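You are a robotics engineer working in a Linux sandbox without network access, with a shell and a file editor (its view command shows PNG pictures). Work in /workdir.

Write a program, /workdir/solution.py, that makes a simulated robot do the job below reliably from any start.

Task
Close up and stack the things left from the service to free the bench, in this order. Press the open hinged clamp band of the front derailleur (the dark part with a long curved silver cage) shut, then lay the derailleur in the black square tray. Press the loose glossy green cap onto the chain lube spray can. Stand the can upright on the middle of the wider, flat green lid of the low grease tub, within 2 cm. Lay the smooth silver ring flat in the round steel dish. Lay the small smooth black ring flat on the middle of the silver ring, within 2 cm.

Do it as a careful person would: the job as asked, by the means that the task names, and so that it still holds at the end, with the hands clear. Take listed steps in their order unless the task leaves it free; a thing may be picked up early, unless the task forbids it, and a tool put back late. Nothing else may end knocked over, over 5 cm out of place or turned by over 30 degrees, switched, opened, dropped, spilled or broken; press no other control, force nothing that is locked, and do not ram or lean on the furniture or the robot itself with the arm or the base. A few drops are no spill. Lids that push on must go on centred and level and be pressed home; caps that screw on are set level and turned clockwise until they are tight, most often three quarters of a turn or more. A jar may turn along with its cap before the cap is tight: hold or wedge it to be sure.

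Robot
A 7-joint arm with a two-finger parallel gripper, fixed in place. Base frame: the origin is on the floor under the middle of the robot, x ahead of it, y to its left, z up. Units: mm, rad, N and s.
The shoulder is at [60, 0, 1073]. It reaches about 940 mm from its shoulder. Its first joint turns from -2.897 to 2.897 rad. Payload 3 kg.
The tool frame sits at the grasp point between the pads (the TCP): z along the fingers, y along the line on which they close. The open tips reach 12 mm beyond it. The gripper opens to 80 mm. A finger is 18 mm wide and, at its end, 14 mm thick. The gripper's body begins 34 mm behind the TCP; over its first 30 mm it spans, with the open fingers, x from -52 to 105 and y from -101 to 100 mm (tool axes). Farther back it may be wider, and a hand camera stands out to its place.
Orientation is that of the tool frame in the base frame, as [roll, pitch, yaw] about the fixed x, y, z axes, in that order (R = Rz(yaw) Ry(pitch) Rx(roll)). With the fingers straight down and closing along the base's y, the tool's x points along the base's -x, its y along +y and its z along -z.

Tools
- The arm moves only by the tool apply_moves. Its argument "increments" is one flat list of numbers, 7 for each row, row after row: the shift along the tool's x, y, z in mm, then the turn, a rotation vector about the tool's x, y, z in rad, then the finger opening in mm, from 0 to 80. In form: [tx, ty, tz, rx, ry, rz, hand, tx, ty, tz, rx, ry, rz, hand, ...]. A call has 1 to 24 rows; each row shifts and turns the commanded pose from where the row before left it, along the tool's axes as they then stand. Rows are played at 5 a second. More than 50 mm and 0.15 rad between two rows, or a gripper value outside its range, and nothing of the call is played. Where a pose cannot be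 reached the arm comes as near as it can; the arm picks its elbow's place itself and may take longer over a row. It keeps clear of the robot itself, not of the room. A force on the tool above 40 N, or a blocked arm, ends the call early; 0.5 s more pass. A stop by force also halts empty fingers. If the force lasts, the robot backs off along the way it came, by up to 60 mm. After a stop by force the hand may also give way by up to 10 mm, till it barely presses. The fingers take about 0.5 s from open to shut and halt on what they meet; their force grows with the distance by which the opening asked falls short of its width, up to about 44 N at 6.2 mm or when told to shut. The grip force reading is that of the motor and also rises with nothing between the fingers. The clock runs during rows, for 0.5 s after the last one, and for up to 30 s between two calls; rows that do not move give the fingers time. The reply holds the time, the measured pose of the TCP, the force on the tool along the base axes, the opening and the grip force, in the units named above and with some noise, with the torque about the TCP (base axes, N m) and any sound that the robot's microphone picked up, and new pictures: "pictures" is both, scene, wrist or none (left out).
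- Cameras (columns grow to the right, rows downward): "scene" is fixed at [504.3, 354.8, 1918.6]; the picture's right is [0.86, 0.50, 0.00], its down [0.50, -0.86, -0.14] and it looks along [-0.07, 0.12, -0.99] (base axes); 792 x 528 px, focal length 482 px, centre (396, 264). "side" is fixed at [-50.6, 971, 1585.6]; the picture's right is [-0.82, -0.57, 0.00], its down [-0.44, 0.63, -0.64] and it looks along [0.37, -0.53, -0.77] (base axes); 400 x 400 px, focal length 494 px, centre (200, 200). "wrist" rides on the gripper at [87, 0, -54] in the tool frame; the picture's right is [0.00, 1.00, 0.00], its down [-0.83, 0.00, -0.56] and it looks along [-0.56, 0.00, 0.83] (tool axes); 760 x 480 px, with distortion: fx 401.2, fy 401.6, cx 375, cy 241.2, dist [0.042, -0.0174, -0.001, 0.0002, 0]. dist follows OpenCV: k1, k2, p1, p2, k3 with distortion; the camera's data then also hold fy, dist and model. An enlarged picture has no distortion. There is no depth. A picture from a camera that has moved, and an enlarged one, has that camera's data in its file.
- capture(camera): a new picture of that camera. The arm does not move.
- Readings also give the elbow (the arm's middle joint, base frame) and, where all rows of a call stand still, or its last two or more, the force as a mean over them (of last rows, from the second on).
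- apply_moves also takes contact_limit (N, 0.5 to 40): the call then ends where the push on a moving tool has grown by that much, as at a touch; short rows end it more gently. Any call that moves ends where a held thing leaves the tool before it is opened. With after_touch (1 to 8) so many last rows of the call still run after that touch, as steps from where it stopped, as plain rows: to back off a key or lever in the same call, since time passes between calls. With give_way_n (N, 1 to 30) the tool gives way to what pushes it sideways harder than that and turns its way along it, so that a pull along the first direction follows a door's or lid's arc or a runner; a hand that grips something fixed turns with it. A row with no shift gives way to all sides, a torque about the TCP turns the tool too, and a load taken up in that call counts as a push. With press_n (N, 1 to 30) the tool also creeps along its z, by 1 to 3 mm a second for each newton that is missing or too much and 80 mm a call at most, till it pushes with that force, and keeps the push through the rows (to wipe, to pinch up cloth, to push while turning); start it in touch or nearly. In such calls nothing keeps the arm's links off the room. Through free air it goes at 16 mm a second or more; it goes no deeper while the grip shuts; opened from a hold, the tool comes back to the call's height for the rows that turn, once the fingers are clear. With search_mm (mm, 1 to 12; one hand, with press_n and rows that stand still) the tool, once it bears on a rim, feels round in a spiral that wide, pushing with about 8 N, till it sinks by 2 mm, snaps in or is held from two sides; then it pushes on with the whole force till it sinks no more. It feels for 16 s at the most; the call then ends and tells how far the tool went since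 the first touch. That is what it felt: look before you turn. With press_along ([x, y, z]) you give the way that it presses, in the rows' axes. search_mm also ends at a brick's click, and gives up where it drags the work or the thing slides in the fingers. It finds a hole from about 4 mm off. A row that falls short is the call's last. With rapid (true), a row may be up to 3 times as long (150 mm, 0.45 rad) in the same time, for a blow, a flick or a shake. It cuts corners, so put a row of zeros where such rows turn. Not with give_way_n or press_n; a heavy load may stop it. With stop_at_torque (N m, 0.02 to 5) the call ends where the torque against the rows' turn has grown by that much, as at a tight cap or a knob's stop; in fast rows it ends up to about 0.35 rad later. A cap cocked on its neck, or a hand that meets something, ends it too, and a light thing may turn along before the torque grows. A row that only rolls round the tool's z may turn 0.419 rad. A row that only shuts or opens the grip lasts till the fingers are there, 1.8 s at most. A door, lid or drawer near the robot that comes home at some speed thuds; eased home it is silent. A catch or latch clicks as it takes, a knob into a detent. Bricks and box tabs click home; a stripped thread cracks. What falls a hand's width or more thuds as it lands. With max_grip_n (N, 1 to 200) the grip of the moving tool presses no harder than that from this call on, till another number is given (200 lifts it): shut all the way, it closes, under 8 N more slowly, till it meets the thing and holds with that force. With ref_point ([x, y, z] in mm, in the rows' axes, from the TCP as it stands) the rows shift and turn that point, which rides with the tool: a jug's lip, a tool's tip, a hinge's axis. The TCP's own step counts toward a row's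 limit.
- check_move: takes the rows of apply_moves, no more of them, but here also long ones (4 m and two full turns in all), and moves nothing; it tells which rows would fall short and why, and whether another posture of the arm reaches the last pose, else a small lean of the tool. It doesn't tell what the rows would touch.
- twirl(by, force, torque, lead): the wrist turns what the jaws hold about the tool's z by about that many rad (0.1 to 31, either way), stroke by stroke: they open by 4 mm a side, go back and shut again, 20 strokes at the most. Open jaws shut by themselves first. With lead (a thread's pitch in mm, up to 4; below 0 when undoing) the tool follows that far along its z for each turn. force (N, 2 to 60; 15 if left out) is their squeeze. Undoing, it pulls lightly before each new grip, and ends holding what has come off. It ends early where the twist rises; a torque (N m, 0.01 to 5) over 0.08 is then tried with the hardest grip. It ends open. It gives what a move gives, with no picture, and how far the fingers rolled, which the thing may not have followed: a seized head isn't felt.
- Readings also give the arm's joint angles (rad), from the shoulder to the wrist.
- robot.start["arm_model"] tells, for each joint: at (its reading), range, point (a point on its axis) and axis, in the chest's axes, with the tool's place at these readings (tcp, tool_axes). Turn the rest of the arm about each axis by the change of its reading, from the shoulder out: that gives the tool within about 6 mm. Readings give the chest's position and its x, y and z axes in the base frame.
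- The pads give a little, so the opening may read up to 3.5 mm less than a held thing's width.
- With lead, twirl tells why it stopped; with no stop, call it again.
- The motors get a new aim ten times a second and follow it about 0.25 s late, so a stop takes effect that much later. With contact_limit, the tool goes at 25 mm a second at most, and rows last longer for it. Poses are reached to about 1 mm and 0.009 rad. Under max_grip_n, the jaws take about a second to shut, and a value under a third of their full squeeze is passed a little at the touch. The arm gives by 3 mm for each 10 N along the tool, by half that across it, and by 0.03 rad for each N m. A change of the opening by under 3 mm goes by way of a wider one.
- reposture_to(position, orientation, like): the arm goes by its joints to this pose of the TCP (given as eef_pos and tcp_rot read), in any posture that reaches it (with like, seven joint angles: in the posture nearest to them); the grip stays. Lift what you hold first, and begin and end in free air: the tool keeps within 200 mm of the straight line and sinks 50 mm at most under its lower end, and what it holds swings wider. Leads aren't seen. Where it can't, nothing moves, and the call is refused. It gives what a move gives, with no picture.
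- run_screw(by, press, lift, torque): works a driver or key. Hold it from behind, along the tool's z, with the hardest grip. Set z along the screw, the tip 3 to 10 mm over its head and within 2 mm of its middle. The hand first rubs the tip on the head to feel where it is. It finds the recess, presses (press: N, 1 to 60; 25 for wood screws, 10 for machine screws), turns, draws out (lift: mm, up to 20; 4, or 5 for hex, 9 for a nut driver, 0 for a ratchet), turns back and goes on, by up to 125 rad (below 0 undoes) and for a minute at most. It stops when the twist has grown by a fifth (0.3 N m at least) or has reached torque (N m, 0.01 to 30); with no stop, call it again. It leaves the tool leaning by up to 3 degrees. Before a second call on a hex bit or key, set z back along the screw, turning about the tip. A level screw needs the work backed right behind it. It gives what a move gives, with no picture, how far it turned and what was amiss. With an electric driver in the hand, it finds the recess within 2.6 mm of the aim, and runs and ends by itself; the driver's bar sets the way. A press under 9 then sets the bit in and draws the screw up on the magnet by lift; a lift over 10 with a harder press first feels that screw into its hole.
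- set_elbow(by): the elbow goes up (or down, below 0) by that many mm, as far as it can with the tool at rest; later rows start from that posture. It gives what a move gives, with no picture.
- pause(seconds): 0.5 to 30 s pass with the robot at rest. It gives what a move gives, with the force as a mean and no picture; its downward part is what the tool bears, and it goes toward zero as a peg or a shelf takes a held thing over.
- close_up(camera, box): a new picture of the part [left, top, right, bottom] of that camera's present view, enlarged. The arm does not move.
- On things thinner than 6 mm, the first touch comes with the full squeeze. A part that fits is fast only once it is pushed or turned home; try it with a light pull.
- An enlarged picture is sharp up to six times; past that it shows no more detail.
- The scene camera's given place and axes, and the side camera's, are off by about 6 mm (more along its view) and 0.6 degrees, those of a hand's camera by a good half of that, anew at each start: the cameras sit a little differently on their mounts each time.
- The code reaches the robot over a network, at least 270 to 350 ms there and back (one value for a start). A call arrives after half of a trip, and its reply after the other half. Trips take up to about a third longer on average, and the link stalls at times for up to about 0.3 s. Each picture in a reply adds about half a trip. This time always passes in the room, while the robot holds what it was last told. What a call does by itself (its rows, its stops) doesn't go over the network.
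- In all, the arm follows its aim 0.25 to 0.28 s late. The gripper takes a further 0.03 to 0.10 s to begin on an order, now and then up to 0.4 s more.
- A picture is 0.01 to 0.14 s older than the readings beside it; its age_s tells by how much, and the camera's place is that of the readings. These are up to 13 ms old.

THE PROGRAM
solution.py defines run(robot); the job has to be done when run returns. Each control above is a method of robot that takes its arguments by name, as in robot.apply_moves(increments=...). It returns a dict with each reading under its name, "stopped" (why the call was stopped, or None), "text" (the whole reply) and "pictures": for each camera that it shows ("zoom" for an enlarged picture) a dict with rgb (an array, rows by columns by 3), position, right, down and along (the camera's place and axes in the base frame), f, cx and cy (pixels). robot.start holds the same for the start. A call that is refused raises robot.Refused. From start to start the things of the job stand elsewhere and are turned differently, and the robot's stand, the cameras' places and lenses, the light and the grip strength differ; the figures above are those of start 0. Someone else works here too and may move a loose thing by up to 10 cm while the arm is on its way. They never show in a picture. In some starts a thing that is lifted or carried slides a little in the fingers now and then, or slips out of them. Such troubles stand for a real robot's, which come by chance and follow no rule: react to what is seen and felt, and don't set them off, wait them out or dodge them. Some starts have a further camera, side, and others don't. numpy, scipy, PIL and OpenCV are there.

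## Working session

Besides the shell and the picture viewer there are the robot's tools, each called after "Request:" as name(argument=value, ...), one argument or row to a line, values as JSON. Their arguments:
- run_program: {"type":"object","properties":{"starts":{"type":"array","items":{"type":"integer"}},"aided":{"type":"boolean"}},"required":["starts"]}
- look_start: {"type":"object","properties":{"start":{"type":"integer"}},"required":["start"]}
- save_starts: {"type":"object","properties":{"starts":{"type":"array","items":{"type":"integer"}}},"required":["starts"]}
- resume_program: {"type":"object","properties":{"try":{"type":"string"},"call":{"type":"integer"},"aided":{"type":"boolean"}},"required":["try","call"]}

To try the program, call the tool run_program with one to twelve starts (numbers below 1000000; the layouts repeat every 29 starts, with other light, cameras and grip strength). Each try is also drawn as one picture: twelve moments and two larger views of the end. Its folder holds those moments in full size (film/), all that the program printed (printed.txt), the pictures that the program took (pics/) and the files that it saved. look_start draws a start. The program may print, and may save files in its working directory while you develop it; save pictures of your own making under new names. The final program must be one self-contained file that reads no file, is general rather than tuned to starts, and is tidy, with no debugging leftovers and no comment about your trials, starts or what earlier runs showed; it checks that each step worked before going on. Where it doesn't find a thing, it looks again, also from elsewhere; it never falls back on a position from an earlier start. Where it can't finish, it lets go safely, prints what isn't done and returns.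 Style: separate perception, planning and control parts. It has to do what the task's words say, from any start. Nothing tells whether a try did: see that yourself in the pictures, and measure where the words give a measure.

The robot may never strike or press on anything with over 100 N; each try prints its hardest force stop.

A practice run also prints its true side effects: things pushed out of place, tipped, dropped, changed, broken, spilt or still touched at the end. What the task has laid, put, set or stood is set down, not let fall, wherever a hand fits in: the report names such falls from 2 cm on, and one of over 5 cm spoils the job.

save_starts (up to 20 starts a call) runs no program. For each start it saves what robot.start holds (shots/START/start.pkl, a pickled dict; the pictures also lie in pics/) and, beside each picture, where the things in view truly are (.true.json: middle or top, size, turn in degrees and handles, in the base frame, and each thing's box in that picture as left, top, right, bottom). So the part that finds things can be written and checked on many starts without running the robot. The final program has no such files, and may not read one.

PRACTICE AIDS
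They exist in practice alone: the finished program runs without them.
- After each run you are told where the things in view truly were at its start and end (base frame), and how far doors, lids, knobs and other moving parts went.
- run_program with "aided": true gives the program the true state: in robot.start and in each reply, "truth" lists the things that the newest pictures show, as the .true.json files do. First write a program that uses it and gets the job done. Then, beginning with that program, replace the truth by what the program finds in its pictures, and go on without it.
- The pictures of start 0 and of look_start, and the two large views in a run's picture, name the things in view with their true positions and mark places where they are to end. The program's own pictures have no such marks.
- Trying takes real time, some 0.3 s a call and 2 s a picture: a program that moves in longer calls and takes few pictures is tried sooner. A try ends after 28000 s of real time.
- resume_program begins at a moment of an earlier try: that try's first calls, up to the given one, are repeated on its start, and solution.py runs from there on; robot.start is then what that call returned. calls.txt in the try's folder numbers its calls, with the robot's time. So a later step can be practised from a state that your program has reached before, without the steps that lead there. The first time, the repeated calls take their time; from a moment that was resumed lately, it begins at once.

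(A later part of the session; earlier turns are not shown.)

Request:
run_program(
  starts=[8,1,6,10,17,22],
  aided=true,
)

```text
start 8: the program ran to its end; ended at 1318 s after 535 calls; force stops 0; side effects: lubricant can tipped; picture: runs/032_start8/film.png
truly, at the start (base frame, mm): derailleur clamp band middle [650.0, 343.0, 798.0], turned to 100.0 degrees (shut 0.0, open 100.0); front derailleur middle [643.0, 299.0, 778.0], turned -151.0 degrees; gear tray top [835.0, 213.0, 763.0], turned -145.0 degrees; chain lube can middle [101.0, 786.0, 841.0], turned 116.0 degrees; grease tub lid middle [272.0, 640.0, 802.0], turned -45.0 degrees; headset cup middle [437.0, 269.0, 766.0], turned 65.0 degrees; parts dish top [436.0, 460.0, 774.0], turned -146.0 degrees; headset spacer middle [347.0, 357.0, 765.0], turned 33.0 degrees; lid middle [191.0, 530.0, 783.0], turned -45.0 degrees; steel parts dish middle [436.0, 460.0, 781.0], turned -146.0 degrees; grease tub middle [272.0, 640.0, 782.0], turned -45.0 degrees; left pedal middle [495.0, 608.0, 772.0], turned -33.0 degrees; left pedal spindle middle [542.0, 578.0, 772.0], turned to -0.0 degrees (shut 0.0, open 360.0)
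truly, at the end (base frame, mm): derailleur clamp band middle [845.0, 181.0, 791.0], turned to 3.0 degrees (shut 0.0, open 100.0); front derailleur middle [859.0, 158.0, 782.0], turned -60.0 degrees; gear tray top [838.0, 211.0, 763.0], turned -146.0 degrees; chain lube can middle [17.0, 773.0, 793.0], turned -140.0 degrees; grease tub lid middle [272.0, 640.0, 802.0], turned -44.0 degrees; headset cup middle [437.0, 269.0, 766.0], turned 65.0 degrees; parts dish top [436.0, 460.0, 774.0], turned -146.0 degrees; headset spacer middle [347.0, 357.0, 765.0], turned 33.0 degrees
truly, parts that move: derailleur clamp band turns from 0 (shut) to 100 (open) degrees: 100 at the start, -0 to 100 on the way, 3 at the end; left pedal spindle turns from 0 (shut) to 360 (open) degrees: -0 at the start, -0 to -0 on the way, -0 at the end; derailleur cage slides from 0 (shut) to 12 (open) mm: -0 at the start, -0 to -0 on the way, -0 at the end; right pedal spindle turns from 0 (shut) to 360 (open) degrees: -0 at the start, -0 to -0 on the way, -0 at the end; derailleur cable arm turns from 0 (shut) to 25 (open) degrees: -0 at the start, -0 to -0 on the way, -0 at the end; bell lever turns from 0 (shut) to 20 (open) degrees: -0 at the start, -0 to -0 on the way, -0 at the end; lamp key slides from 0 (shut) to 2 (open) mm: -0 at the start, -0 to -0 on the way, -0 at the end; kickstand foot slides from 0 (shut) to 40 (open) mm: 0 at the start, 0 to 0 on the way, 0 at the end
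press the clamp band shut: the fingers did not come to rest on the shut band
lay the derailleur in the tray: deliberate slip at height 92
press the cap onto the can: deliberate slip at height 213
stand the can on the grease tub: deliberate slip at height 244
Stopping: the capped spray can was not found
Not done: stand the can on the grease tub; lay the silver ring in the dish; lay the black ring on the silver ring

start 1: the program ran to its end; ended at 829 s after 347 calls; force stops 0; side effects: none; picture: runs/032_start1/film.png
truly, at the start (base frame, mm): derailleur clamp band middle [412.0, -450.0, 798.0], turned to 100.0 degrees (shut 0.0, open 100.0); front derailleur middle [417.0, -494.0, 778.0], turned -137.0 degrees; gear tray top [310.0, -693.0, 763.0], turned 40.0 degrees; chain lube can middle [940.0, -6.0, 841.0], turned 137.0 degrees; grease tub lid middle [781.0, -202.0, 802.0], turned -135.0 degrees; headset cup middle [506.0, -420.0, 766.0], turned 17.0 degrees; parts dish top [598.0, -288.0, 774.0], turned 174.0 degrees; headset spacer middle [556.0, -466.0, 765.0], turned 21.0 degrees
truly, at the end (base frame, mm): derailleur clamp band middle [325.0, -674.0, 790.0], turned to -0.0 degrees (shut 0.0, open 100.0); front derailleur middle [299.0, -683.0, 782.0], turned -161.0 degrees; gear tray top [310.0, -693.0, 763.0], turned 40.0 degrees; chain lube can middle [781.0, -201.0, 890.0], turned 95.0 degrees; grease tub lid middle [781.0, -202.0, 802.0], turned -135.0 degrees; headset cup middle [599.0, -289.0, 780.0], turned 29.0 degrees; parts dish top [598.0, -289.0, 774.0], turned 175.0 degrees; headset spacer middle [598.0, -288.0, 791.0], turned 42.0 degrees; lid middle [781.0, -201.0, 962.0], turned -101.0 degrees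; grease tub middle [781.0, -202.0, 782.0], turned -135.0 degrees; tyre lever middle [891.0, -308.0, 764.0], turned -51.0 degrees; tyre lever middle [921.0, -286.0, 764.0], turned -44.0 degrees; bell lever middle [985.0, -183.0, 777.0], turned to -0.0 degrees (shut 0.0, open 20.0); steel parts dish middle [598.0, -289.0, 781.0], turned 175.0 degrees; tyre lever middle [951.0, -265.0, 764.0], turned -37.0 degrees; bicycle bell middle [1031.0, -204.0, 782.0], turned -115.0 degrees
truly, parts that move: derailleur clamp band turns from 0 (shut) to 100 (open) degrees: 100 at the start, -0 to 100 on the way, -0 at the end; left pedal spindle turns from 0 (shut) to 360 (open) degrees: -0 at the start, -0 to -0 on the way, -0 at the end; derailleur cage slides from 0 (shut) to 12 (open) mm: -0 at the start, -0 to -0 on the way, -0 at the end; right pedal spindle turns from 0 (shut) to 360 (open) degrees: -0 at the start, -0 to -0 on the way, -0 at the end; derailleur cable arm turns from 0 (shut) to 25 (open) degrees: -0 at the start, -0 to -0 on the way, -0 at the end; bell lever turns from 0 (shut) to 20 (open) degrees: -0 at the start, -0 to -0 on the way, -0 at the end; lamp key slides from 0 (shut) to 2 (open) mm: -0 at the start, -0 to -0 on the way, -0 at the end; kickstand foot slides from 0 (shut) to 40 (open) mm: 0 at the start, 0 to 0 on the way, 0 at the end
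lay the derailleur in the tray: deliberate slip at height 89
press the cap onto the can: deliberate slip at height 211
stand the can on the grease tub: deliberate slip at height 234
lay the silver ring in the dish: deliberate slip at height 102
lay the black ring on the silver ring: deliberate slip at height 94
All steps are done.

start 6: the program ran to its end; ended at 926 s after 357 calls; force stops 0; side effects: lubricant can tipped; picture: runs/032_start6/film.png
truly, at the start (base frame, mm): derailleur clamp band middle [466.0, 218.0, 798.0], turned to 100.0 degrees (shut 0.0, open 100.0); front derailleur middle [509.0, 227.0, 778.0], turned -40.0 degrees; gear tray top [747.0, 199.0, 763.0], turned 49.0 degrees; chain lube can middle [9.0, 740.0, 841.0], turned 146.0 degrees; grease tub lid middle [202.0, 569.0, 802.0], turned -45.0 degrees; headset cup middle [429.0, 160.0, 766.0], turned 101.0 degrees; parts dish top [281.0, 373.0, 774.0], turned 162.0 degrees; headset spacer middle [457.0, 326.0, 765.0], turned -117.0 degrees; derailleur cage middle [526.0, 194.0, 802.0], slid to -0.0 (shut 0.0, open 12.0); derailleur cable arm middle [586.0, 269.0, 798.0], turned to -0.0 degrees (shut 0.0, open 25.0)
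truly, at the end (base frame, mm): derailleur clamp band middle [741.0, 232.0, 790.0], turned to 1.4 degrees (shut 0.0, open 100.0); front derailleur middle [746.0, 205.0, 782.0], turned -81.0 degrees; gear tray top [757.0, 197.0, 763.0], turned 50.0 degrees; chain lube can middle [44.0, 785.0, 793.0], turned -148.0 degrees; grease tub lid middle [202.0, 569.0, 802.0], turned -45.0 degrees; headset cup middle [429.0, 160.0, 766.0], turned 101.0 degrees; parts dish top [281.0, 373.0, 774.0], turned 162.0 degrees; headset spacer middle [457.0, 326.0, 765.0], turned -117.0 degrees
truly, parts that move: derailleur clamp band turns from 0 (shut) to 100 (open) degrees: 100 at the start, -0 to 100 on the way, 1.4 at the end; derailleur cage slides from 0 (shut) to 12 (open) mm: -0 at the start, -0 to -0 on the way, -0 at the end; derailleur cable arm turns from 0 (shut) to 25 (open) degrees: -0 at the start, -0 to -0 on the way, -0 at the end; left pedal spindle turns from 0 (shut) to 360 (open) degrees: -0 at the start, -0 to -0 on the way, -0 at the end; bell lever turns from 0 (shut) to 20 (open) degrees: -0 at the start, -0 to -0 on the way, -0 at the end; lamp key slides from 0 (shut) to 2 (open) mm: -0 at the start, -0 to -0 on the way, -0 at the end; kickstand foot slides from 0 (shut) to 40 (open) mm: 0 at the start, 0 to 0 on the way, 0 at the end; right pedal spindle turns from 0 (shut) to 360 (open) degrees: -0 at the start, -0 to -0 on the way, -0 at the end
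lay the derailleur in the tray: deliberate slip at height 89
press the cap onto the can: deliberate slip at height 202
stand the can on the grease tub: deliberate slip at height 224
Stopping: the capped spray can was not found
Not done: stand the can on the grease tub; lay the silver ring in the dish; lay the black ring on the silver ring

start 10: the program ran to its end; ended at 615 s after 243 calls; force stops 0; side effects: lubricant can/cap on the floor; picture: runs/032_start10/film.png
truly, at the start (base frame, mm): derailleur clamp band middle [537.0, 387.0, 799.0], turned to 100.0 degrees (shut 0.0, open 100.0); front derailleur middle [538.0, 431.0, 779.0], turned 37.0 degrees; gear tray top [714.0, 334.0, 763.0], turned -69.0 degrees; chain lube can middle [142.0, 856.0, 841.0], turned -41.0 degrees; grease tub lid middle [202.0, 781.0, 802.0], turned -45.0 degrees; headset cup middle [398.0, 631.0, 766.0], turned 130.0 degrees; parts dish top [269.0, 551.0, 774.0], turned -54.0 degrees; headset spacer middle [393.0, 464.0, 765.0], turned 50.0 degrees; lid middle [120.0, 672.0, 783.0], turned -45.0 degrees; steel parts dish middle [269.0, 551.0, 781.0], turned -54.0 degrees
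truly, at the end (base frame, mm): derailleur clamp band middle [725.0, 312.0, 790.0], turned to -0.0 degrees (shut 0.0, open 100.0); front derailleur middle [725.0, 339.0, 782.0], turned 91.0 degrees; gear tray top [715.0, 334.0, 763.0], turned -69.0 degrees; chain lube can middle [142.0, 856.0, 841.0], turned -41.0 degrees; grease tub lid middle [202.0, 781.0, 802.0], turned -45.0 degrees; headset cup middle [398.0, 631.0, 766.0], turned 130.0 degrees; parts dish top [269.0, 551.0, 774.0], turned -54.0 degrees; headset spacer middle [393.0, 464.0, 765.0], turned 50.0 degrees
truly, parts that move: derailleur clamp band turns from 0 (shut) to 100 (open) degrees: 100 at the start, -0 to 100 on the way, -0 at the end; derailleur cable arm turns from 0 (shut) to 25 (open) degrees: -0 at the start, -0 to -0 on the way, -0 at the end; left pedal spindle turns from 0 (shut) to 360 (open) degrees: -0 at the start, -0 to -0 on the way, -0 at the end; derailleur cage slides from 0 (shut) to 12 (open) mm: -0 at the start, -0 to -0 on the way, -0 at the end; bell lever turns from 0 (shut) to 20 (open) degrees: -0 at the start, -0 to -0 on the way, -0 at the end; kickstand foot slides from 0 (shut) to 40 (open) mm: 0 at the start, 0 to 0 on the way, 0 at the end; kickstand lock collar turns from 0 (shut) to 180 (open) degrees: -0 at the start, -0 to -0 on the way, -0 at the end; right pedal spindle turns from 0 (shut) to 360 (open) degrees: -0 at the start, -0 to -0 on the way, -0 at the end
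lay the derailleur in the tray: deliberate slip at height 90
press the cap onto the can: deliberate slip at height 209
Stopping: the green cap was not found
Not done: press the cap onto the can; stand the can on the grease tub; lay the silver ring in the dish; lay the black ring on the silver ring

start 17: the program ran to its end; ended at 720 s after 266 calls; force stops 0; side effects: lubricant can/cap on the floor; picture: runs/032_start17/film.png
truly, at the start (base frame, mm): derailleur clamp band middle [645.0, -97.0, 798.0], turned to 100.0 degrees (shut 0.0, open 100.0); front derailleur middle [619.0, -61.0, 778.0], turned 75.0 degrees; gear tray top [758.0, -247.0, 763.0], turned -171.0 degrees; chain lube can middle [507.0, 692.0, 841.0], turned 7.0 degrees; grease tub lid middle [645.0, 410.0, 802.0], turned -90.0 degrees; headset cup middle [466.0, 20.0, 766.0], turned -166.0 degrees; parts dish top [550.0, 260.0, 774.0], turned -95.0 degrees; headset spacer middle [467.0, 94.0, 765.0], turned -174.0 degrees; derailleur cable arm middle [548.0, -10.0, 798.0], turned to -0.0 degrees (shut 0.0, open 25.0); derailleur cage middle [642.0, -32.0, 802.0], slid to -0.0 (shut 0.0, open 12.0); steel parts dish middle [550.0, 260.0, 781.0], turned -95.0 degrees
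truly, at the end (base frame, mm): derailleur clamp band middle [748.0, -284.0, 790.0], turned to 0.1 degrees (shut 0.0, open 100.0); front derailleur middle [762.0, -261.0, 782.0], turned 60.0 degrees; gear tray top [758.0, -247.0, 763.0], turned -171.0 degrees; chain lube can middle [507.0, 692.0, 841.0], turned 7.0 degrees; grease tub lid middle [645.0, 410.0, 802.0], turned -90.0 degrees; headset cup middle [466.0, 20.0, 766.0], turned -166.0 degrees; parts dish top [550.0, 260.0, 774.0], turned -95.0 degrees; headset spacer middle [467.0, 94.0, 765.0], turned -174.0 degrees
truly, parts that move: derailleur clamp band turns from 0 (shut) to 100 (open) degrees: 100 at the start, -0 to 100 on the way, 0.1 at the end; derailleur cable arm turns from 0 (shut) to 25 (open) degrees: -0 at the start, -0 to -0 on the way, -0 at the end; derailleur cage slides from 0 (shut) to 12 (open) mm: -0 at the start, -0 to -0 on the way, -0 at the end; kickstand foot slides from 0 (shut) to 40 (open) mm: 0 at the start, 0 to 0 on the way, 0 at the end; bell lever turns from 0 (shut) to 20 (open) degrees: -0 at the start, -0 to -0 on the way, -0 at the end; lamp key slides from 0 (shut) to 2 (open) mm: -0 at the start, -0 to -0 on the way, -0 at the end; left pedal spindle turns from 0 (shut) to 360 (open) degrees: -0 at the start, -0 to -0 on the way, -0 at the end; kickstand lock collar turns from 0 (shut) to 180 (open) degrees: -0 at the start, -0 to -0 on the way, -0 at the end
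lay the derailleur in the tray: deliberate slip at height 90
press the cap onto the can: deliberate slip at height 205
Stopping: the green cap was not found
Not done: press the cap onto the can; stand the can on the grease tub; lay the silver ring in the dish; lay the black ring on the silver ring

start 22: the program ran to its end; ended at 768 s after 325 calls; force stops 0; side effects: none; picture: runs/032_start22/film.png
truly, at the start (base frame, mm): derailleur clamp band middle [686.0, -60.0, 798.0], turned to 100.0 degrees (shut 0.0, open 100.0); front derailleur middle [727.0, -77.0, 778.0], turned -74.0 degrees; gear tray top [765.0, -307.0, 763.0], turned -116.0 degrees; chain lube can middle [544.0, 648.0, 841.0], turned 155.0 degrees; grease tub lid middle [695.0, 360.0, 802.0], turned -90.0 degrees; headset cup middle [548.0, -53.0, 766.0], turned 136.0 degrees; parts dish top [653.0, 157.0, 774.0], turned -86.0 degrees; headset spacer middle [521.0, 109.0, 765.0], turned -127.0 degrees; derailleur cage middle [723.0, -113.0, 802.0], slid to -0.0 (shut 0.0, open 12.0); steel parts dish middle [653.0, 157.0, 781.0], turned -86.0 degrees; jockey wheel middle [724.0, -240.0, 767.0], turned -16.0 degrees; derailleur cable arm middle [815.0, -85.0, 798.0], turned to -0.0 degrees (shut 0.0, open 25.0); jockey wheel middle [699.0, -306.0, 767.0], turned 4.0 degrees
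truly, at the end (base frame, mm): derailleur clamp band middle [765.0, -294.0, 790.0], turned to 0.1 degrees (shut 0.0, open 100.0); front derailleur middle [780.0, -317.0, 782.0], turned -56.0 degrees; gear tray top [765.0, -308.0, 763.0], turned -116.0 degrees; chain lube can middle [696.0, 360.0, 890.0], turned 125.0 degrees; grease tub lid middle [695.0, 360.0, 802.0], turned -90.0 degrees; headset cup middle [653.0, 157.0, 780.0], turned -148.0 degrees; parts dish top [653.0, 157.0, 774.0], turned -86.0 degrees; headset spacer middle [653.0, 157.0, 791.0], turned -2.0 degrees; lid middle [696.0, 360.0, 962.0], turned 153.0 degrees; grease tub middle [695.0, 360.0, 782.0], turned -90.0 degrees; tyre lever middle [848.0, 362.0, 764.0], turned -6.0 degrees; tyre lever middle [854.0, 398.0, 764.0], turned 1.0 degrees; steel parts dish middle [653.0, 157.0, 781.0], turned -86.0 degrees; bell lever middle [826.0, 517.0, 777.0], turned to -0.0 degrees (shut 0.0, open 20.0); tyre lever middle [860.0, 435.0, 764.0], turned 8.0 degrees; bicycle bell middle [874.0, 535.0, 782.0], turned -70.0 degrees
truly, parts that move: derailleur clamp band turns from 0 (shut) to 100 (open) degrees: 100 at the start, -0 to 100 on the way, 0.1 at the end; derailleur cage slides from 0 (shut) to 12 (open) mm: -0 at the start, -0 to -0 on the way, -0 at the end; derailleur cable arm turns from 0 (shut) to 25 (open) degrees: -0 at the start, -0 to -0 on the way, -0 at the end; left pedal spindle turns from 0 (shut) to 360 (open) degrees: -0 at the start, -0 to -0 on the way, -0 at the end; bell lever turns from 0 (shut) to 20 (open) degrees: -0 at the start, -0 to -0 on the way, -0 at the end; lamp key slides from 0 (shut) to 2 (open) mm: -0 at the start, -0 to -0 on the way, -0 at the end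; kickstand foot slides from 0 (shut) to 40 (open) mm: 0 at the start, 0 to 0 on the way, 0 at the end; kickstand lock collar turns from 0 (shut) to 180 (open) degrees: -0 at the start, -0 to -0 on the way, -0 at the end
lay the derailleur in the tray: deliberate slip at height 89
press the cap onto the can: deliberate slip at height 203
stand the can on the grease tub: deliberate slip at height 236
lay the silver ring in the dish: deliberate slip at height 102
lay the black ring on the silver ring: deliberate slip at height 94
All steps are done.
```

```bash
cd /workdir; grep -B14 "did not come to rest on the shut" runs/032_start8/log.txt | sed -E 's/ q \[[^]]*\]//; s/ +/ /g' | cut -c1-140; for s in 8 6; do sed -n '/grease tub: deliberate/,$p' runs/032_start$s/log.txt | grep -E "seen|leads|capture|TRUTH" | sed -E 's/ +/ /g' | cut -c1-110 | head -14; done
```

```text
 170 seen derailleur [644.0 299.5 760.5] yaw -151 tilt 0 match 0.93 share 1.00 err [1.0 0.5]
 170 plan 0.09 [683.00 0.55 827.04 0.00 0.00 -1.52]
 172 #69 apply 9 t169 [642.1 354.0 1026.0] F [-0.1 0.0 -0.1] op 0.1 
 173 #70 apply 10 t172 [644.2 357.3 881.8] F [0.1 0.0 -0.4] op 0.1 
 174 #71 capture wrist eef [644.2 357.3 881.8]
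 176 seen derailleur [643.2 299.6 760.5] yaw -151 tilt 0 match 0.83 share 0.81 err [0.2 0.6]
 178 #72 apply 13 7.0 t178 [641.9 355.1 827.0] F [0.1 -0.3 -0.5] op 0.1 
 180 #73 apply 20 15.0 t182 [672.4 301.7 806.9] F [0.5 0.6 -0.7] op 0.1 
 180 band truth 8.4
 181 #74 apply 4 t184 [671.3 302.2 816.8] F [-0.4 1.0 -0.2] op 0.1 
 181 #75 apply 4 7.0 t186 [664.0 317.3 816.9] F [-0.3 0.9 0.2] op 0.1 
 183 #76 apply 17 10.0 t190 [664.5 317.2 807.0] F [-2.3 -1.6 7.2] op 0.1 
 183 band truth -0.0
 183 #77 apply 3 t191 [664.2 317.5 882.8] F [0.1 0.2 -0.1] op 0.1 
 183 PRINT press the clamp band shut: the fingers did not come to rest on the shut band
 589 TRUTH-MOVED chain lube can [173.0, 803.0, 793.0] 41.0 tilt 90 was [269.0, 652.0, 896.0]
 589 TRUTH-MOVED lid [126.0, 858.0, 793.0] -139.0 tilt 90 was [274.0, 626.0, 963.0]
 590 TRUTH-MOVED chain lube can [127.0, 764.0, 793.0] -139.0 tilt 90 was [173.0, 803.0, 793.0]
 590 TRUTH-MOVED lid [80.0, 819.0, 793.0] -139.0 tilt 90 was [126.0, 858.0, 793.0]
 592 #316 capture wrist eef [281.6 661.1 1068.2]
 596 seen capped spray can [166.0 714.0 793.1] yaw 130 tilt 90 match 0.69 share 0.93 err [41.0 -48.0]
 599 #319 capture wrist eef [189.5 736.8 1052.8]
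 603 seen capped spray can [166.8 712.5 793.1] yaw 130 tilt 90 match 0.64 share 1.00 err [41.8 -49.5]
 608 seen capped spray can [166.8 712.5 793.1] yaw 130 tilt 90 match 0.64 share 1.00 err [41.8 -49.5]
 613 #322 capture wrist eef [133.6 753.0 851.3]
 620 seen capped spray can [167.6 712.2 793.1] yaw 130 tilt 90 match 0.77 share 0.90 err [42.6 -49.8]
 626 TRUTH-MOVED lid [77.0, 817.0, 807.0] -139.0 tilt 90 was [78.0, 817.0, 793.0]
 626 TRUTH-MOVED lid [77.0, 816.0, 837.0] -139.0 tilt 90 was [77.0, 817.0, 807.0]
 627 TRUTH-MOVED lid [53.0, 818.0, 838.0] -139.0 tilt 90 was [77.0, 816.0, 837.0]
 374 #194 capture wrist eef [133.8 646.6 1025.3]
 381 seen capped spray can [62.0 740.7 793.3] yaw 123 tilt 90 match 0.68 share 0.92 err [28.0 -42.3]
 384 #197 capture wrist eef [45.2 709.6 1052.0]
 388 NOT seen capped spray can
 390 #198 capture scene eef [45.2 709.6 1052.0]
 396 leads capped spray can
 398 #199 capture side eef [45.2 709.6 1052.0]
 406 leads capped spray can [67 737]1.19 [-30 882]1.18
 409 #201 capture wrist eef [49.2 705.6 1051.9]
 415 NOT seen capped spray can
 421 #205 capture wrist eef [-27.5 792.0 1050.4]
 425 NOT seen capped spray can
 432 #212 capture scene eef [714.5 -156.3 1025.4]
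 442 leads capped spray can [81 723]1.49
```

```bash
cd /workdir && wc -l src/*.py && cat src/p0_geometry.py && cat dev/mk.sh
```

```text
  131 src/p0_geometry.py
  733 src/p1_perception.py
  378 src/p2_planning.py
  414 src/p3_control.py
  181 src/p4_job.py
 1837 total
"""Clear a bicycle repair bench: derailleur, spray can with its cap, and two rings.

The file has five parts: geometry, perception, planning, control and the job itself.
Lengths are in mm, angles in rad and forces in N; poses are in the robot's base frame.
"""
import contextlib
import copy
import math
from collections import namedtuple

import cv2
import numpy as np
from scipy import fft, ndimage
from scipy.optimize import least_squares
from scipy.spatial import cKDTree
from scipy.spatial.transform import Rotation

# ======================================================================================
# Geometry
# ======================================================================================

UP = np.array([0.0, 0.0, 1.0])
BEARINGS = np.radians(np.arange(0, 360, 15))


def unit(v):
    v = np.asarray(v, float)
    return v / np.linalg.norm(v)


def rot(vector):
    return cv2.Rodrigues(np.asarray(vector, float))[0]


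def rotvec(matrix):
    return Rotation.from_matrix(matrix).as_rotvec()


def about_z(angle):
    return rot([0.0, 0.0, angle])


def tipped(bearing, tilt):
    """Axes whose z is tilted from the vertical towards the bearing; y stays level."""
    return about_z(bearing) @ rot([0.0, tilt, 0.0])


def heading(angle):
    return np.array([math.cos(angle), math.sin(angle), 0.0])


def wrap(angle):
    return (angle + math.pi) % (2 * math.pi) - math.pi


def swing(a, b):
    """The smallest rotation that takes the unit vector a to b, as a rotation vector."""
    axis = np.cross(a, b)
    sine = np.linalg.norm(axis)
    if sine < 1e-9:
        return np.zeros(3) if np.dot(a, b) > 0 else math.pi * unit(np.cross(a, [0.6, 0.8, 0.0]))
    return axis / sine * math.atan2(sine, np.dot(a, b))


def circle(radius, z, count):
    a = np.arange(count) * 2 * math.pi / count
    return np.column_stack([radius * np.cos(a), radius * np.sin(a), np.full(count, float(z))])


def lattice(*axes):
    return np.stack(np.meshgrid(*axes, indexing="ij"), -1).reshape(-1, len(axes)).astype(float)


def flat_distance(a, b):
    return math.hypot(a[0] - b[0], a[1] - b[1])


class Pose:
    """A rigid placement: position p and rotation matrix R."""

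    def __init__(self, p=(0.0, 0.0, 0.0), R=None):
        self.p = np.array(p, float)
        self.R = np.eye(3) if R is None else np.array(R, float)

    def __matmul__(self, other):
        return Pose(self.p + self.R @ other.p, self.R @ other.R)

    def inverse(self):
        return Pose(-self.R.T @ self.p, self.R.T)

    def world(self, points):
        return np.asarray(points, float) @ self.R.T + self.p

    def local(self, points):
        return (np.asarray(points, float) - self.p) @ self.R

    def shifted(self, by):
        return Pose(self.p + by, self.R)

    def raised(self, by):
        return self.shifted(UP * by)

    def at_height(self, z):
        return self.raised(z - self.p[2])

    def turned(self, vector, centre):
        turn = rot(vector)
        return Pose(centre + turn @ (self.p - centre), turn @ self.R)

    def gap(self, other):
        """Distance and angle to another pose."""
        return np.linalg.norm(self.p - other.p), np.linalg.norm(rotvec(self.R.T @ other.R))

    @property
    def axis(self):
        return self.R[:, 2]

    @property
    def tilt(self):
        return math.acos(np.clip(self.R[2, 2], -1, 1))

    @property
    def bearing(self):
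        """The direction towards which the z axis leans."""
        return math.atan2(self.R[1, 2], self.R[0, 2])

    @property
    def yaw(self):
        return math.atan2(self.R[1, 0], self.R[0, 0])


#!/bin/bash
cd /workdir
if [ "$1" = final ]; then cat src/p*.py > solution.py; else cat src/p*.py dev/debug.py "$@" > solution.py; fi
python -m py_compile solution.py && rm -rf __pycache__ && wc -l solution.py
```

```bash
cd /workdir && sed -n 1,420p src/p1_perception.py
```

```text
# ======================================================================================
# Perception: cameras, the shapes of the things, and finding those shapes in pictures
# ======================================================================================


def camera_pose(picture):
    axes = np.column_stack([picture["right"], picture["down"], picture["along"]])
    return Pose(picture["position"], Rotation.from_matrix(axes).as_matrix())


class View:
    """One picture and its camera's pose as given; mount is a measured correction of that pose."""

    def __init__(self, picture, given=None, mount=None):
        self.rgb = picture["rgb"]
        self.height, self.width = self.rgb.shape[:2]
        self.given = given or camera_pose(picture)
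        self.pose = self.given @ (mount or Pose())
        self.focal = np.array([picture["f"], picture.get("fy", picture["f"])])
        self.centre = np.array([picture["cx"], picture["cy"]]) - 0.5
        self.distortion = picture.get("dist")
        self.usable = np.zeros((self.height, self.width), np.float32)
        self.usable[3:-3, 3:-3] = 1
        self.tone = np.log(self.rgb.astype(np.float32) + 15)
        self._slopes = None

    def project(self, points):
        c = self.pose.local(points)
        n = c[..., :2] / np.maximum(c[..., 2:], 1.0)
        if self.distortion is not None:
            k1, k2, p1, p2 = self.distortion[:4]
            x, y = n[..., 0], n[..., 1]
            r = np.minimum(x * x + y * y, 2.0)
            gain = 1 + k1 * r + k2 * r * r
            n = np.stack([x * gain + 2 * p1 * x * y + p2 * (r + 2 * x * x),
                          y * gain + 2 * p2 * x * y + p1 * (r + 2 * y * y)], -1)
        return n * self.focal + self.centre

    def on_plane(self, pixels, z):
        n = (np.asarray(pixels, float).reshape(-1, 2) - self.centre) / self.focal
        if self.distortion is not None:
            n = cv2.undistortPoints(n[:, None], np.eye(3), np.array(self.distortion, float))[:, 0]
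        rays = np.column_stack([n, np.ones(len(n))]) @ self.pose.R.T
        return self.pose.p + rays * ((z - self.pose.p[2]) / np.minimum(rays[:, 2:], -1e-3))

    def mm_per_pixel(self, points):
        return np.maximum(self.pose.local(points)[..., 2], 1.0) / self.focal[0]

    @staticmethod
    def sample(image, pixels):
        grid = np.clip(pixels, -9, 9000).astype(np.float32)
        grid = grid if grid.ndim == 3 else grid[:, None]
        values = cv2.remap(image, grid, None, cv2.INTER_LINEAR)
        return values.reshape(pixels.shape[:-1] + image.shape[2:])

    def sees(self, pixels):
        return self.sample(self.usable, pixels) > 0.99

    def hide(self, points, margin=4):
        """Leave out the part of the picture that the hull of these points covers."""
        points = points[self.pose.local(points)[:, 2] > 8]
        if len(points) > 2:
            hull = cv2.convexHull(np.clip(self.project(points), -4000, 4000).astype(np.int32))
            cv2.fillConvexPoly(self.usable, hull, 0)
            cv2.polylines(self.usable, [hull], True, 0, 2 * margin)

    def colours(self, points):
        """The colours at those of the points that are in view."""
        pixels = self.project(points)
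        return self.sample(self.rgb, pixels)[self.sees(pixels)].astype(float) + 1

    @property
    def slopes(self):
        if self._slopes is None:
            self._slopes = tone_slopes(self.tone, 0.8)
        return self._slopes

    def from_above(self, corner, cells, step):
        """The picture laid flat on a level plane: its tones, and where they are usable."""
        grid = lattice(np.arange(cells[0]), np.arange(cells[1]), [0]) * step + corner
        pixels = self.project(grid).reshape(cells[0], cells[1], 2)
        shrink = step / float(np.median(self.mm_per_pixel(grid[::97])))
        tone = cv2.GaussianBlur(self.tone, (0, 0), 0.4 * shrink) if shrink > 1.2 else self.tone
        return self.sample(tone, pixels), self.sees(pixels)


def tone_slopes(tone, sigma):
    """Slopes of the three colour tones along the columns and along the rows."""
    smooth = cv2.GaussianBlur(tone, (0, 0), sigma)
    return cv2.Scharr(smooth, -1, 1, 0, scale=1 / 32), cv2.Scharr(smooth, -1, 0, 1, scale=1 / 32)


# ---------------------------------------------------------------------------- shapes


def trace(corners, spacing, closed=True):
    """Points and tangents along a polyline."""
    corners = np.asarray(corners, float)
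    if closed:
        corners = np.vstack([corners, corners[:1]])
    steps = np.diff(corners, axis=0)
    ends = np.cumsum(np.linalg.norm(steps, axis=1))
    along = np.arange(spacing / 2, ends[-1], spacing)
    side = np.searchsorted(ends, along)
    tangents = steps[side] / np.linalg.norm(steps[side], axis=1, keepdims=True)
    return corners[side + 1] - tangents * (ends[side] - along)[:, None], tangents


def level(corners, z):
    return np.column_stack([np.asarray(corners, float), np.full(len(corners), float(z))])


def oval(x, y, short, long, degrees, z):
    return Pose([x, y, z], about_z(math.radians(degrees))).world(circle(0.5, 0, 24) * [short, long, 1])


def rounded_box(half_x, half_y, radius, z):
    arc = circle(radius, 0, 24)
    return np.vstack([arc[np.arange(6 * k, 6 * k + 7) % 24] + [sx * (half_x - radius), sy * (half_y - radius), z]
                      for k, (sx, sy) in enumerate([(1, 1), (-1, 1), (-1, -1), (1, -1)])])


def joined(traces):
    return np.vstack([t[0] for t in traces]), np.vstack([t[1] for t in traces])


class Turned:
    """A round thing: its section as (radius, height) corners, with the origin under its foot.

    rims are the circles that show as edges, walls the stretches whose outline shows, and
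    marks the circles that are looked for from above.
    """

    def __init__(self, name, section, rims, walls, marks, looks_right):
        self.name, self.rims, self.walls, self.looks_right = name, rims, walls, looks_right
        self.radius, self.height = np.max(section, axis=0)
        self.turns, self.step = [0.0], min(1.6, self.radius / 14)
        self.marks = [(z, trace(circle(r, 0, 72), 0.7), 1.0) for r, z in marks]
        self.hull = np.vstack([circle(r, z, 20) for r, z in section if r > 0])
        self.parts = [self.hull]
        outline = np.vstack([section, trace(level(section, 0), 11)[0][:, :2]])
        self.skin = np.vstack([circle(r, z, 1 + int(0.7 * r)) for r, z in outline])
        solid = np.zeros((int(self.height * 4) + 17, int(self.radius * 4) + 17), np.uint8)
        cv2.fillPoly(solid, [np.round(np.array(section) * 4 + 8).astype(np.int32)], 1)
        self._solid = solid > 0

    def blocks(self, points, eye, start=1.5):
        """Which of the points (own frame) the thing's own body hides from the eye."""
        rays = eye - points
        rays /= np.linalg.norm(rays, axis=1, keepdims=True)
        along = np.arange(start, math.hypot(2 * self.radius, self.height), 1.0)
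        q = points[:, None] + rays[:, None] * along[None, :, None]
        row = np.clip(q[..., 2] * 4 + 8.5, 0, self._solid.shape[0] - 1).astype(int)
        column = np.clip(np.hypot(q[..., 0], q[..., 1]) * 4 + 8.5, 0, self._solid.shape[1] - 1).astype(int)
        return self._solid[row, column].sum(1) > 1

    def edges(self, eye):
        """Points and tangents (own frame) of the edges that show from the eye."""
        points, tangents = joined([trace(circle(r, z, 72), 1.2 + r / 25) for r, z in self.rims])
        outward = points * [1, 1, 0] / np.hypot(points[:, :1], points[:, 1:2])
        hidden = self.blocks(points + 0.5 * outward, eye) & self.blocks(points - 0.5 * outward, eye)
        traces = [(points[~hidden], tangents[~hidden])]
        away, bearing = math.hypot(eye[0], eye[1]), math.atan2(eye[1], eye[0])
        for r0, z0, r1, z1 in self.walls:
            cosine = (r0 + (r1 - r0) * (eye[2] - z0) / (z1 - z0)) / max(away, 1e-6)
            for side in (-1, 1) if abs(cosine) < 0.95 else ():
                out = heading(bearing + side * math.acos(cosine))
                line, along = trace([out * r0 + UP * z0, out * r1 + UP * z1], 2.0, closed=False)
                hidden = self.blocks(line + out, eye)
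                traces.append((line[~hidden], along[~hidden]))
        return joined(traces)


class Rounded(Turned):
    """A convex, glossy round thing: its highlights wander, so only its outline and rims count."""

    def __init__(self, name, section, rims, marks, looks_right):
        super().__init__(name, section, rims, [], marks, looks_right)
        self._surface = np.vstack([circle(r, z, 90) for r, z in section if r > 0])

    def edges(self, eye):
        middle = UP * self.height / 2
        rays = (self._surface - eye) @ rot(swing(UP, unit(middle - eye)))
        flat = rays[:, :2] / np.maximum(rays[:, 2:], 30) * max(np.linalg.norm(middle - eye), 30)
        order = cv2.convexHull(flat.astype(np.float32), returnPoints=False)[:, 0]
        order = np.append(order, order[0])
        ends = np.append(0, np.cumsum(np.linalg.norm(np.diff(flat[order], axis=0), axis=1)))
        along = np.arange(0.5, ends[-1] - 0.5, 1.5)
        before, after = (np.column_stack([np.interp(along + k, ends, c) for c in self._surface[order].T])
                         for k in (-0.5, 0.5))
        outline = (before + after) / 2, (after - before) / np.linalg.norm(after - before, axis=1, keepdims=True)
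        return joined([outline, super().edges(eye)]) if self.rims else outline


class Outlined:
    """A thing known by lines on it; marks are the level ones that are looked for from above."""

    def __init__(self, name, lines, marks, parts, turns, step, looks_right):
        self.name, self.marks, self.turns, self.step, self.looks_right = name, marks, turns, step, looks_right
        self.parts = parts
        self.hull = self.skin = np.vstack(parts)
        self._edges = joined(lines)
        self.radius = np.hypot(self.hull[:, 0], self.hull[:, 1]).max()
        self.height = self.hull[:, 2].max()

    def edges(self, eye):
        return self._edges


def brightness(view, pose, points):
    colours = view.colours(pose.world(points))
    return colours.mean(1) if len(colours) > 3 else np.full(1, np.nan)


def is_green(colours):
    return (colours[..., 1] > 1.16 * colours[..., 0] + 3) & (colours[..., 1] > 1.06 * colours[..., 2] + 2)


def green_share(view, pose, points):
    colours = view.colours(pose.world(points))
    return is_green(colours).mean() if len(colours) > 3 else np.nan


def disc(radius, z):
    return np.vstack([circle(radius * k / 4, z, 10 * k) for k in range(1, 5)])


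def looks_black_ring(view, pose):
    """Its glossy top may shine, so it is told by being thin: the ground shows in and around it."""
    close, apart = (np.median(brightness(view, pose, circle(r, 10, 40))) for r in (21, 28))
    hole = np.percentile(brightness(view, pose, disc(10, 10)), 80)
    return 0.68 < close / apart < 1.05 and 0.78 < close / hole < 1.45


def looks_silver_ring(view, pose):
    band = brightness(view, pose, circle(18.5, 12, 40))
    around = np.median(brightness(view, pose, circle(31, 6, 40)))
    return np.percentile(band, 20) > 0.5 * around and not green_share(view, pose, circle(18.5, 12, 40)) > 0.3


def looks_dish(view, pose):
    return np.median(brightness(view, pose, disc(50, 13))) > 0.8 * np.median(brightness(view, pose, circle(88, 20, 60)))


def looks_cap(view, pose):
    return green_share(view, pose, disc(24, 30)) > 0.55


def looks_tub(view, pose):
    return green_share(view, pose, circle(38, 49, 60)) > 0.8


def looks_can(view, pose):
    nozzle = np.median(brightness(view, pose, disc(6, 161)))
    return nozzle > 70 and not green_share(view, pose, disc(24, 142)) > 0.4


def looks_capped_can(view, pose):
    return green_share(view, pose, disc(24, 160)) > 0.55


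def looks_tray(view, pose):
    inside = np.median(brightness(view, pose, lattice(np.arange(-70, 71, 14), np.arange(-84, 85, 14), [25])))
    return inside < 0.75 * np.median(brightness(view, pose, trace(rounded_box(108, 124, 20, 25), 8)[0]))


def looks_derailleur(view, pose):
    return np.median(brightness(view, pose, lattice([-6, 0, 6, 12], np.arange(-42, 25, 5), [12]))) < 170


RING_BORE = 14.5


def ring_shape(name, outer, height, looks_right, inner=RING_BORE):
    section = [(inner, 0), (outer, 0), (outer, height), (inner, height)]
    top = [(inner, height), (outer, height)]
    return Turned(name, section, top + [(inner, 0), (outer, 0)], [(outer, 0, outer, height)], top, looks_right)


BLACK_RING = ring_shape("black ring", 17.35, 9.8, looks_black_ring)
SILVER_RING = ring_shape("silver ring", 22.1, 11.8, looks_silver_ring)
DISH_FLOOR = 13.2
DISH = Turned("steel dish", [(0, 0), (64, 0), (74.2, 41.6), (72, 41.6), (63.2, 12.7), (0, 12.7)],
              [(74.2, 41.6), (63.2, 12.7)], [], [(74.2, 41.6), (63.2, 12.7)], looks_dish)
CAP_SECTION = [(32.5, 0), (31.7, 41), (31.3, 42.9), (30.2, 44.5), (28.6, 45.6), (26.7, 46), (0, 46)]
CAP = Rounded("green cap", [(0, 0)] + CAP_SECTION, [], [(31.5, 43)], looks_cap)
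TUB = Turned("grease tub", [(0, 0), (39, 0), (39, 35), (43, 35), (43, 47.5), (42, 49), (0, 49)],
             [(42.5, 48.6), (38.9, 1.5)], [(39, 0, 39, 35)], [(42.5, 48.5)], looks_tub)
CAN = Turned("spray can", [(0, 0), (32.6, 0), (32.6, 125), (24, 141), (16.5, 146), (16.5, 149.5), (8, 149.5),
                           (8, 161.5), (0, 161.5)],
             [(32.7, 0), (32.5, 124), (16.2, 149.4), (13.1, 149.5), (7.8, 160)], [(32.6, 3, 32.6, 123)],
             [(32.6, 2), (32.5, 124), (16.2, 149.5), (13.1, 149.5), (7.8, 160)], looks_can)
CAP_SEAT = 130.3
CAPPED_CAN = Rounded("capped spray can", [(0, 0), (32.6, 0)] + [(r, CAP_SEAT + z) for r, z in CAP_SECTION],
                     [(32.6, CAP_SEAT)], [(31.5, 173), (32.6, 2)], looks_capped_can)

TRAY_FLOOR, TRAY_RIM, TRAY_INSIDE = 3.5, 34.0, (73.0, 88.0)
TRAY = Outlined("black tray",
                [trace(rounded_box(87.5, 102.8, 13, TRAY_RIM), 4), trace(rounded_box(81.7, 97, 13, TRAY_RIM), 8)],
                [(TRAY_RIM, trace(rounded_box(87.5, 102.8, 13, 0), 1.5), 1.0)],
                [np.vstack([trace(rounded_box(73 + k, 88 + k, 13, z), 8)[0] for k, z in [(3, 3), (9, 34), (15, 34)]])],
                np.radians(np.arange(0, 180, 3)), 2.5, looks_tray)

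# The derailleur's frame: z up from its foot, x along the clamp's hinge towards the cage.
HINGE = np.array([-26.2, -22.7, 17.0])
BAND_CENTRE, BAND_RADIUS, BAND_WIDTH = np.array([-26.2, -4.7, 17.3]), 17.2, 16.0
CAGE_TOP = [(-1.4, -85.5), (-4.9, -78.9), (18.6, -65.5), (21.5, -57.5), (34.9, -37.5), (45.2, -13.1), (49.9, 13.2),
            (47.2, 31.4), (37.7, 44.3), (40.4, 52.0), (51.8, 53.2), (65.2, 48.9), (69.1, 42.2), (66.0, 8.0),
            (56.9, -27.5), (40.5, -56.0), (19.8, -74.9)]
CAGE_HOLES = [(51.3, 43.0, 6.1, 21.9, 77), (56.6, 19.4, 8.0, 20.6, 4), (54.1, -6.2, 6.6, 6.6, 0),
              (50.3, -23.9, 6.7, 6.7, 0), (37.9, -45.8, 9.8, 24.8, 144)]
CAGE_LOW = [(-16.2, -92.0), (-20.2, -84.8), (3.8, -70.7), (6.3, -62.4), (19.5, -41.5), (29.5, -15.0), (34.3, 11.0),
            (31.8, 27.0), (22.3, 40.0), (25.0, 48.5)]
FOOT = [(-12.5, -30), (-9, -43), (-3, -50.5), (4, -52.2), (11, -50), (17, -42), (22, -30), (26, -10), (26, 5),
        (22, 18), (16, 29), (8, 34), (0, 34)]
CABLE_ARM = [(34, 52), (31, 62), (29.5, 75), (30.5, 88), (34.5, 102), (38, 114), (38, 126)]


def derailleur_shape():
    cage = [level(CAGE_TOP, 51.7)] + [oval(*hole, 51.7) for hole in CAGE_HOLES]
    screws = [oval(-3.5, y, 7.4, 7.4, 0, 27.5) for y in (12, 27.3)]
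    low = trace(level(CAGE_LOW, 34.5), 2.0, closed=False)
    foot = trace(level(FOOT, 6), 2.0, closed=False)
    lines = [trace(loop, 1.5) for loop in cage + screws + [oval(4.7, -9.6, 15.2, 15.2, 0, 5.5)]] + [low, foot]
    marks = [(51.7, joined([trace(loop, 1.0) for loop in cage]), 3.0), (34.5, low, 1.0)]
    top, under, base, arm = (trace(level(line, z), 8)[0] for line, z in
                             [(CAGE_TOP, 52), (CAGE_LOW, 33), (FOOT, 0), (CABLE_ARM, 36)])
    parts = [np.vstack([top, under, base]), np.vstack([arm - [4, 0, 0], arm + [4, 0, 5]]),
             lattice([-35, -19], [-24, -12, 0, 12, 22], [0, 17, 34])]
    return Outlined("derailleur", lines, marks, parts, np.radians(np.arange(0, 360, 4)), 1.6, looks_derailleur)


DERAILLEUR = derailleur_shape()


def band_edges(angle):
    """The edges of the clamp's hinged half (derailleur's frame) when it is open by the angle."""
    arc = [BAND_CENTRE - HINGE + BAND_RADIUS * np.array([0, math.cos(a), math.sin(a)])
           for a in np.radians(np.arange(170, 14, -5))]
    side, lug = np.array([BAND_WIDTH / 2, 0, 0]), np.array([0, 45.0, 4.5])
    points, tangents = joined([trace(np.vstack([arc, lug]) + k * side, 1.0, closed=False) for k in (-1, 1)]
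                              + [trace([lug - side, lug + side], 0.7, closed=False)])
    hinge = Pose(HINGE, rot([angle, 0, 0]))
    return hinge.world(points), tangents @ hinge.R.T


def finger_hulls(opening):
    """Corners (tool frame) of the tip and of the shank of each finger."""
    half = opening / 2
    tip = lattice([-9.5, 9.5], [half - 1, half + 14], [-8, 11])
    shank = np.vstack([lattice([-10, 10], [half, half + 15], [-6]), lattice([-11, 11], [half + 3, half + 29], [-36])])
    return [hull * [1, side, 1] for side in (-1, 1) for hull in (tip, shank)]


# ---------------------------------------------------------------------------- fitting


def edge_profiles(view, points, tangents, offsets):
    """Edge strength across the projected edges, at offsets in mm, for the points in view."""
    pixels = view.project(points)
    along = view.project(points + 0.3 * tangents) - pixels
    scale = view.mm_per_pixel(points)
    length = np.linalg.norm(along, axis=1)
    keep = view.sees(pixels) & (length * scale > 0.05)
    if not keep.any():
        return keep, None, None, None, None
    pixels, scale, along = pixels[keep], scale[keep], along[keep] / length[keep, None]
    normals = along[:, ::-1] * [1, -1]
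    spots = pixels[:, None] + normals[:, None] * (offsets[None, :] / scale[:, None])[..., None]
    gx, gy = (view.sample(slope, spots) for slope in view.slopes)
    across = np.linalg.norm(gx * normals[:, None, :1] + gy * normals[:, None, 1:], axis=2)
    askew = np.linalg.norm(gx * along[:, None, :1] + gy * along[:, None, 1:], axis=2)
    return keep, pixels, normals, scale, np.maximum(across - 1.5 * askew, 0) * view.sees(spots)


def saturated(strength):
    return strength ** 2 / (strength ** 2 + 0.025 ** 2)


def support(view, points, tangents, slack=0.5):
    """How well the picture bears out these edges (0 to 1), and the share of them in view."""
    slack = max(slack, 0.7 * float(np.median(view.mm_per_pixel(points))))
    keep, _, _, _, strength = edge_profiles(view, points, tangents, np.linspace(-slack, slack, 5))
    return (float(saturated(strength.max(1)).mean()) if keep.any() else 0.0), float(keep.mean())


def shape_support(view, shape, pose, slack=0.5):
    points, tangents = shape.edges(pose.local(view.pose.p))
    return support(view, pose.world(points), tangents @ pose.R.T, slack)


def edge_matches(view, shape, pose, reach):
    """For the shape's edge points, the nearest clear edge of the picture within reach."""
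    points, tangents = shape.edges(pose.local(view.pose.p))
    if len(points) < 8:
        return None
    reach = max(reach, 1.5 * float(view.mm_per_pixel(pose.world(points.mean(0)))))
    offsets = np.linspace(-reach, reach, 31)
    keep, pixels, normals, scale, strength = edge_profiles(view, pose.world(points), tangents @ pose.R.T, offsets)
    if keep.sum() < 8:
        return None
    before, at, after = strength[:, :-2], strength[:, 1:-1], strength[:, 2:]
    merit = ((at > before) & (at >= after)) * np.sqrt(at) * saturated(at) * np.exp(-(offsets[1:-1] / reach) ** 2)
    rows, best = np.arange(len(at)), merit.argmax(1)
    before, at, after = before[rows, best], at[rows, best], after[rows, best]
    fraction = np.clip(0.5 * (after - before) / np.maximum(2 * at - before - after, 1e-9), -0.5, 0.5)
    shift = (offsets[1:-1][best] + fraction * (offsets[1] - offsets[0])) / scale
    weight = np.sqrt(saturated(at)) * (merit[rows, best] > 0) * scale
    return view, points[keep], pixels + normals * shift[:, None], normals * weight[:, None]


FROM_NEAR, FROM_AFAR = (3.0, 1.5, 0.8), (10.0, 10.0, 6.0, 3.0, 1.5, 0.8)


def fit_shape(views, shape, pose, moves=None, reaches=FROM_NEAR, reluctance=0.03):
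    """Move the shape onto the pictures' edges, on its support unless other moves are given.

    moves has a row (shift, turn) in the base frame for each way in which the shape may move.
    """
    if moves is None:
```

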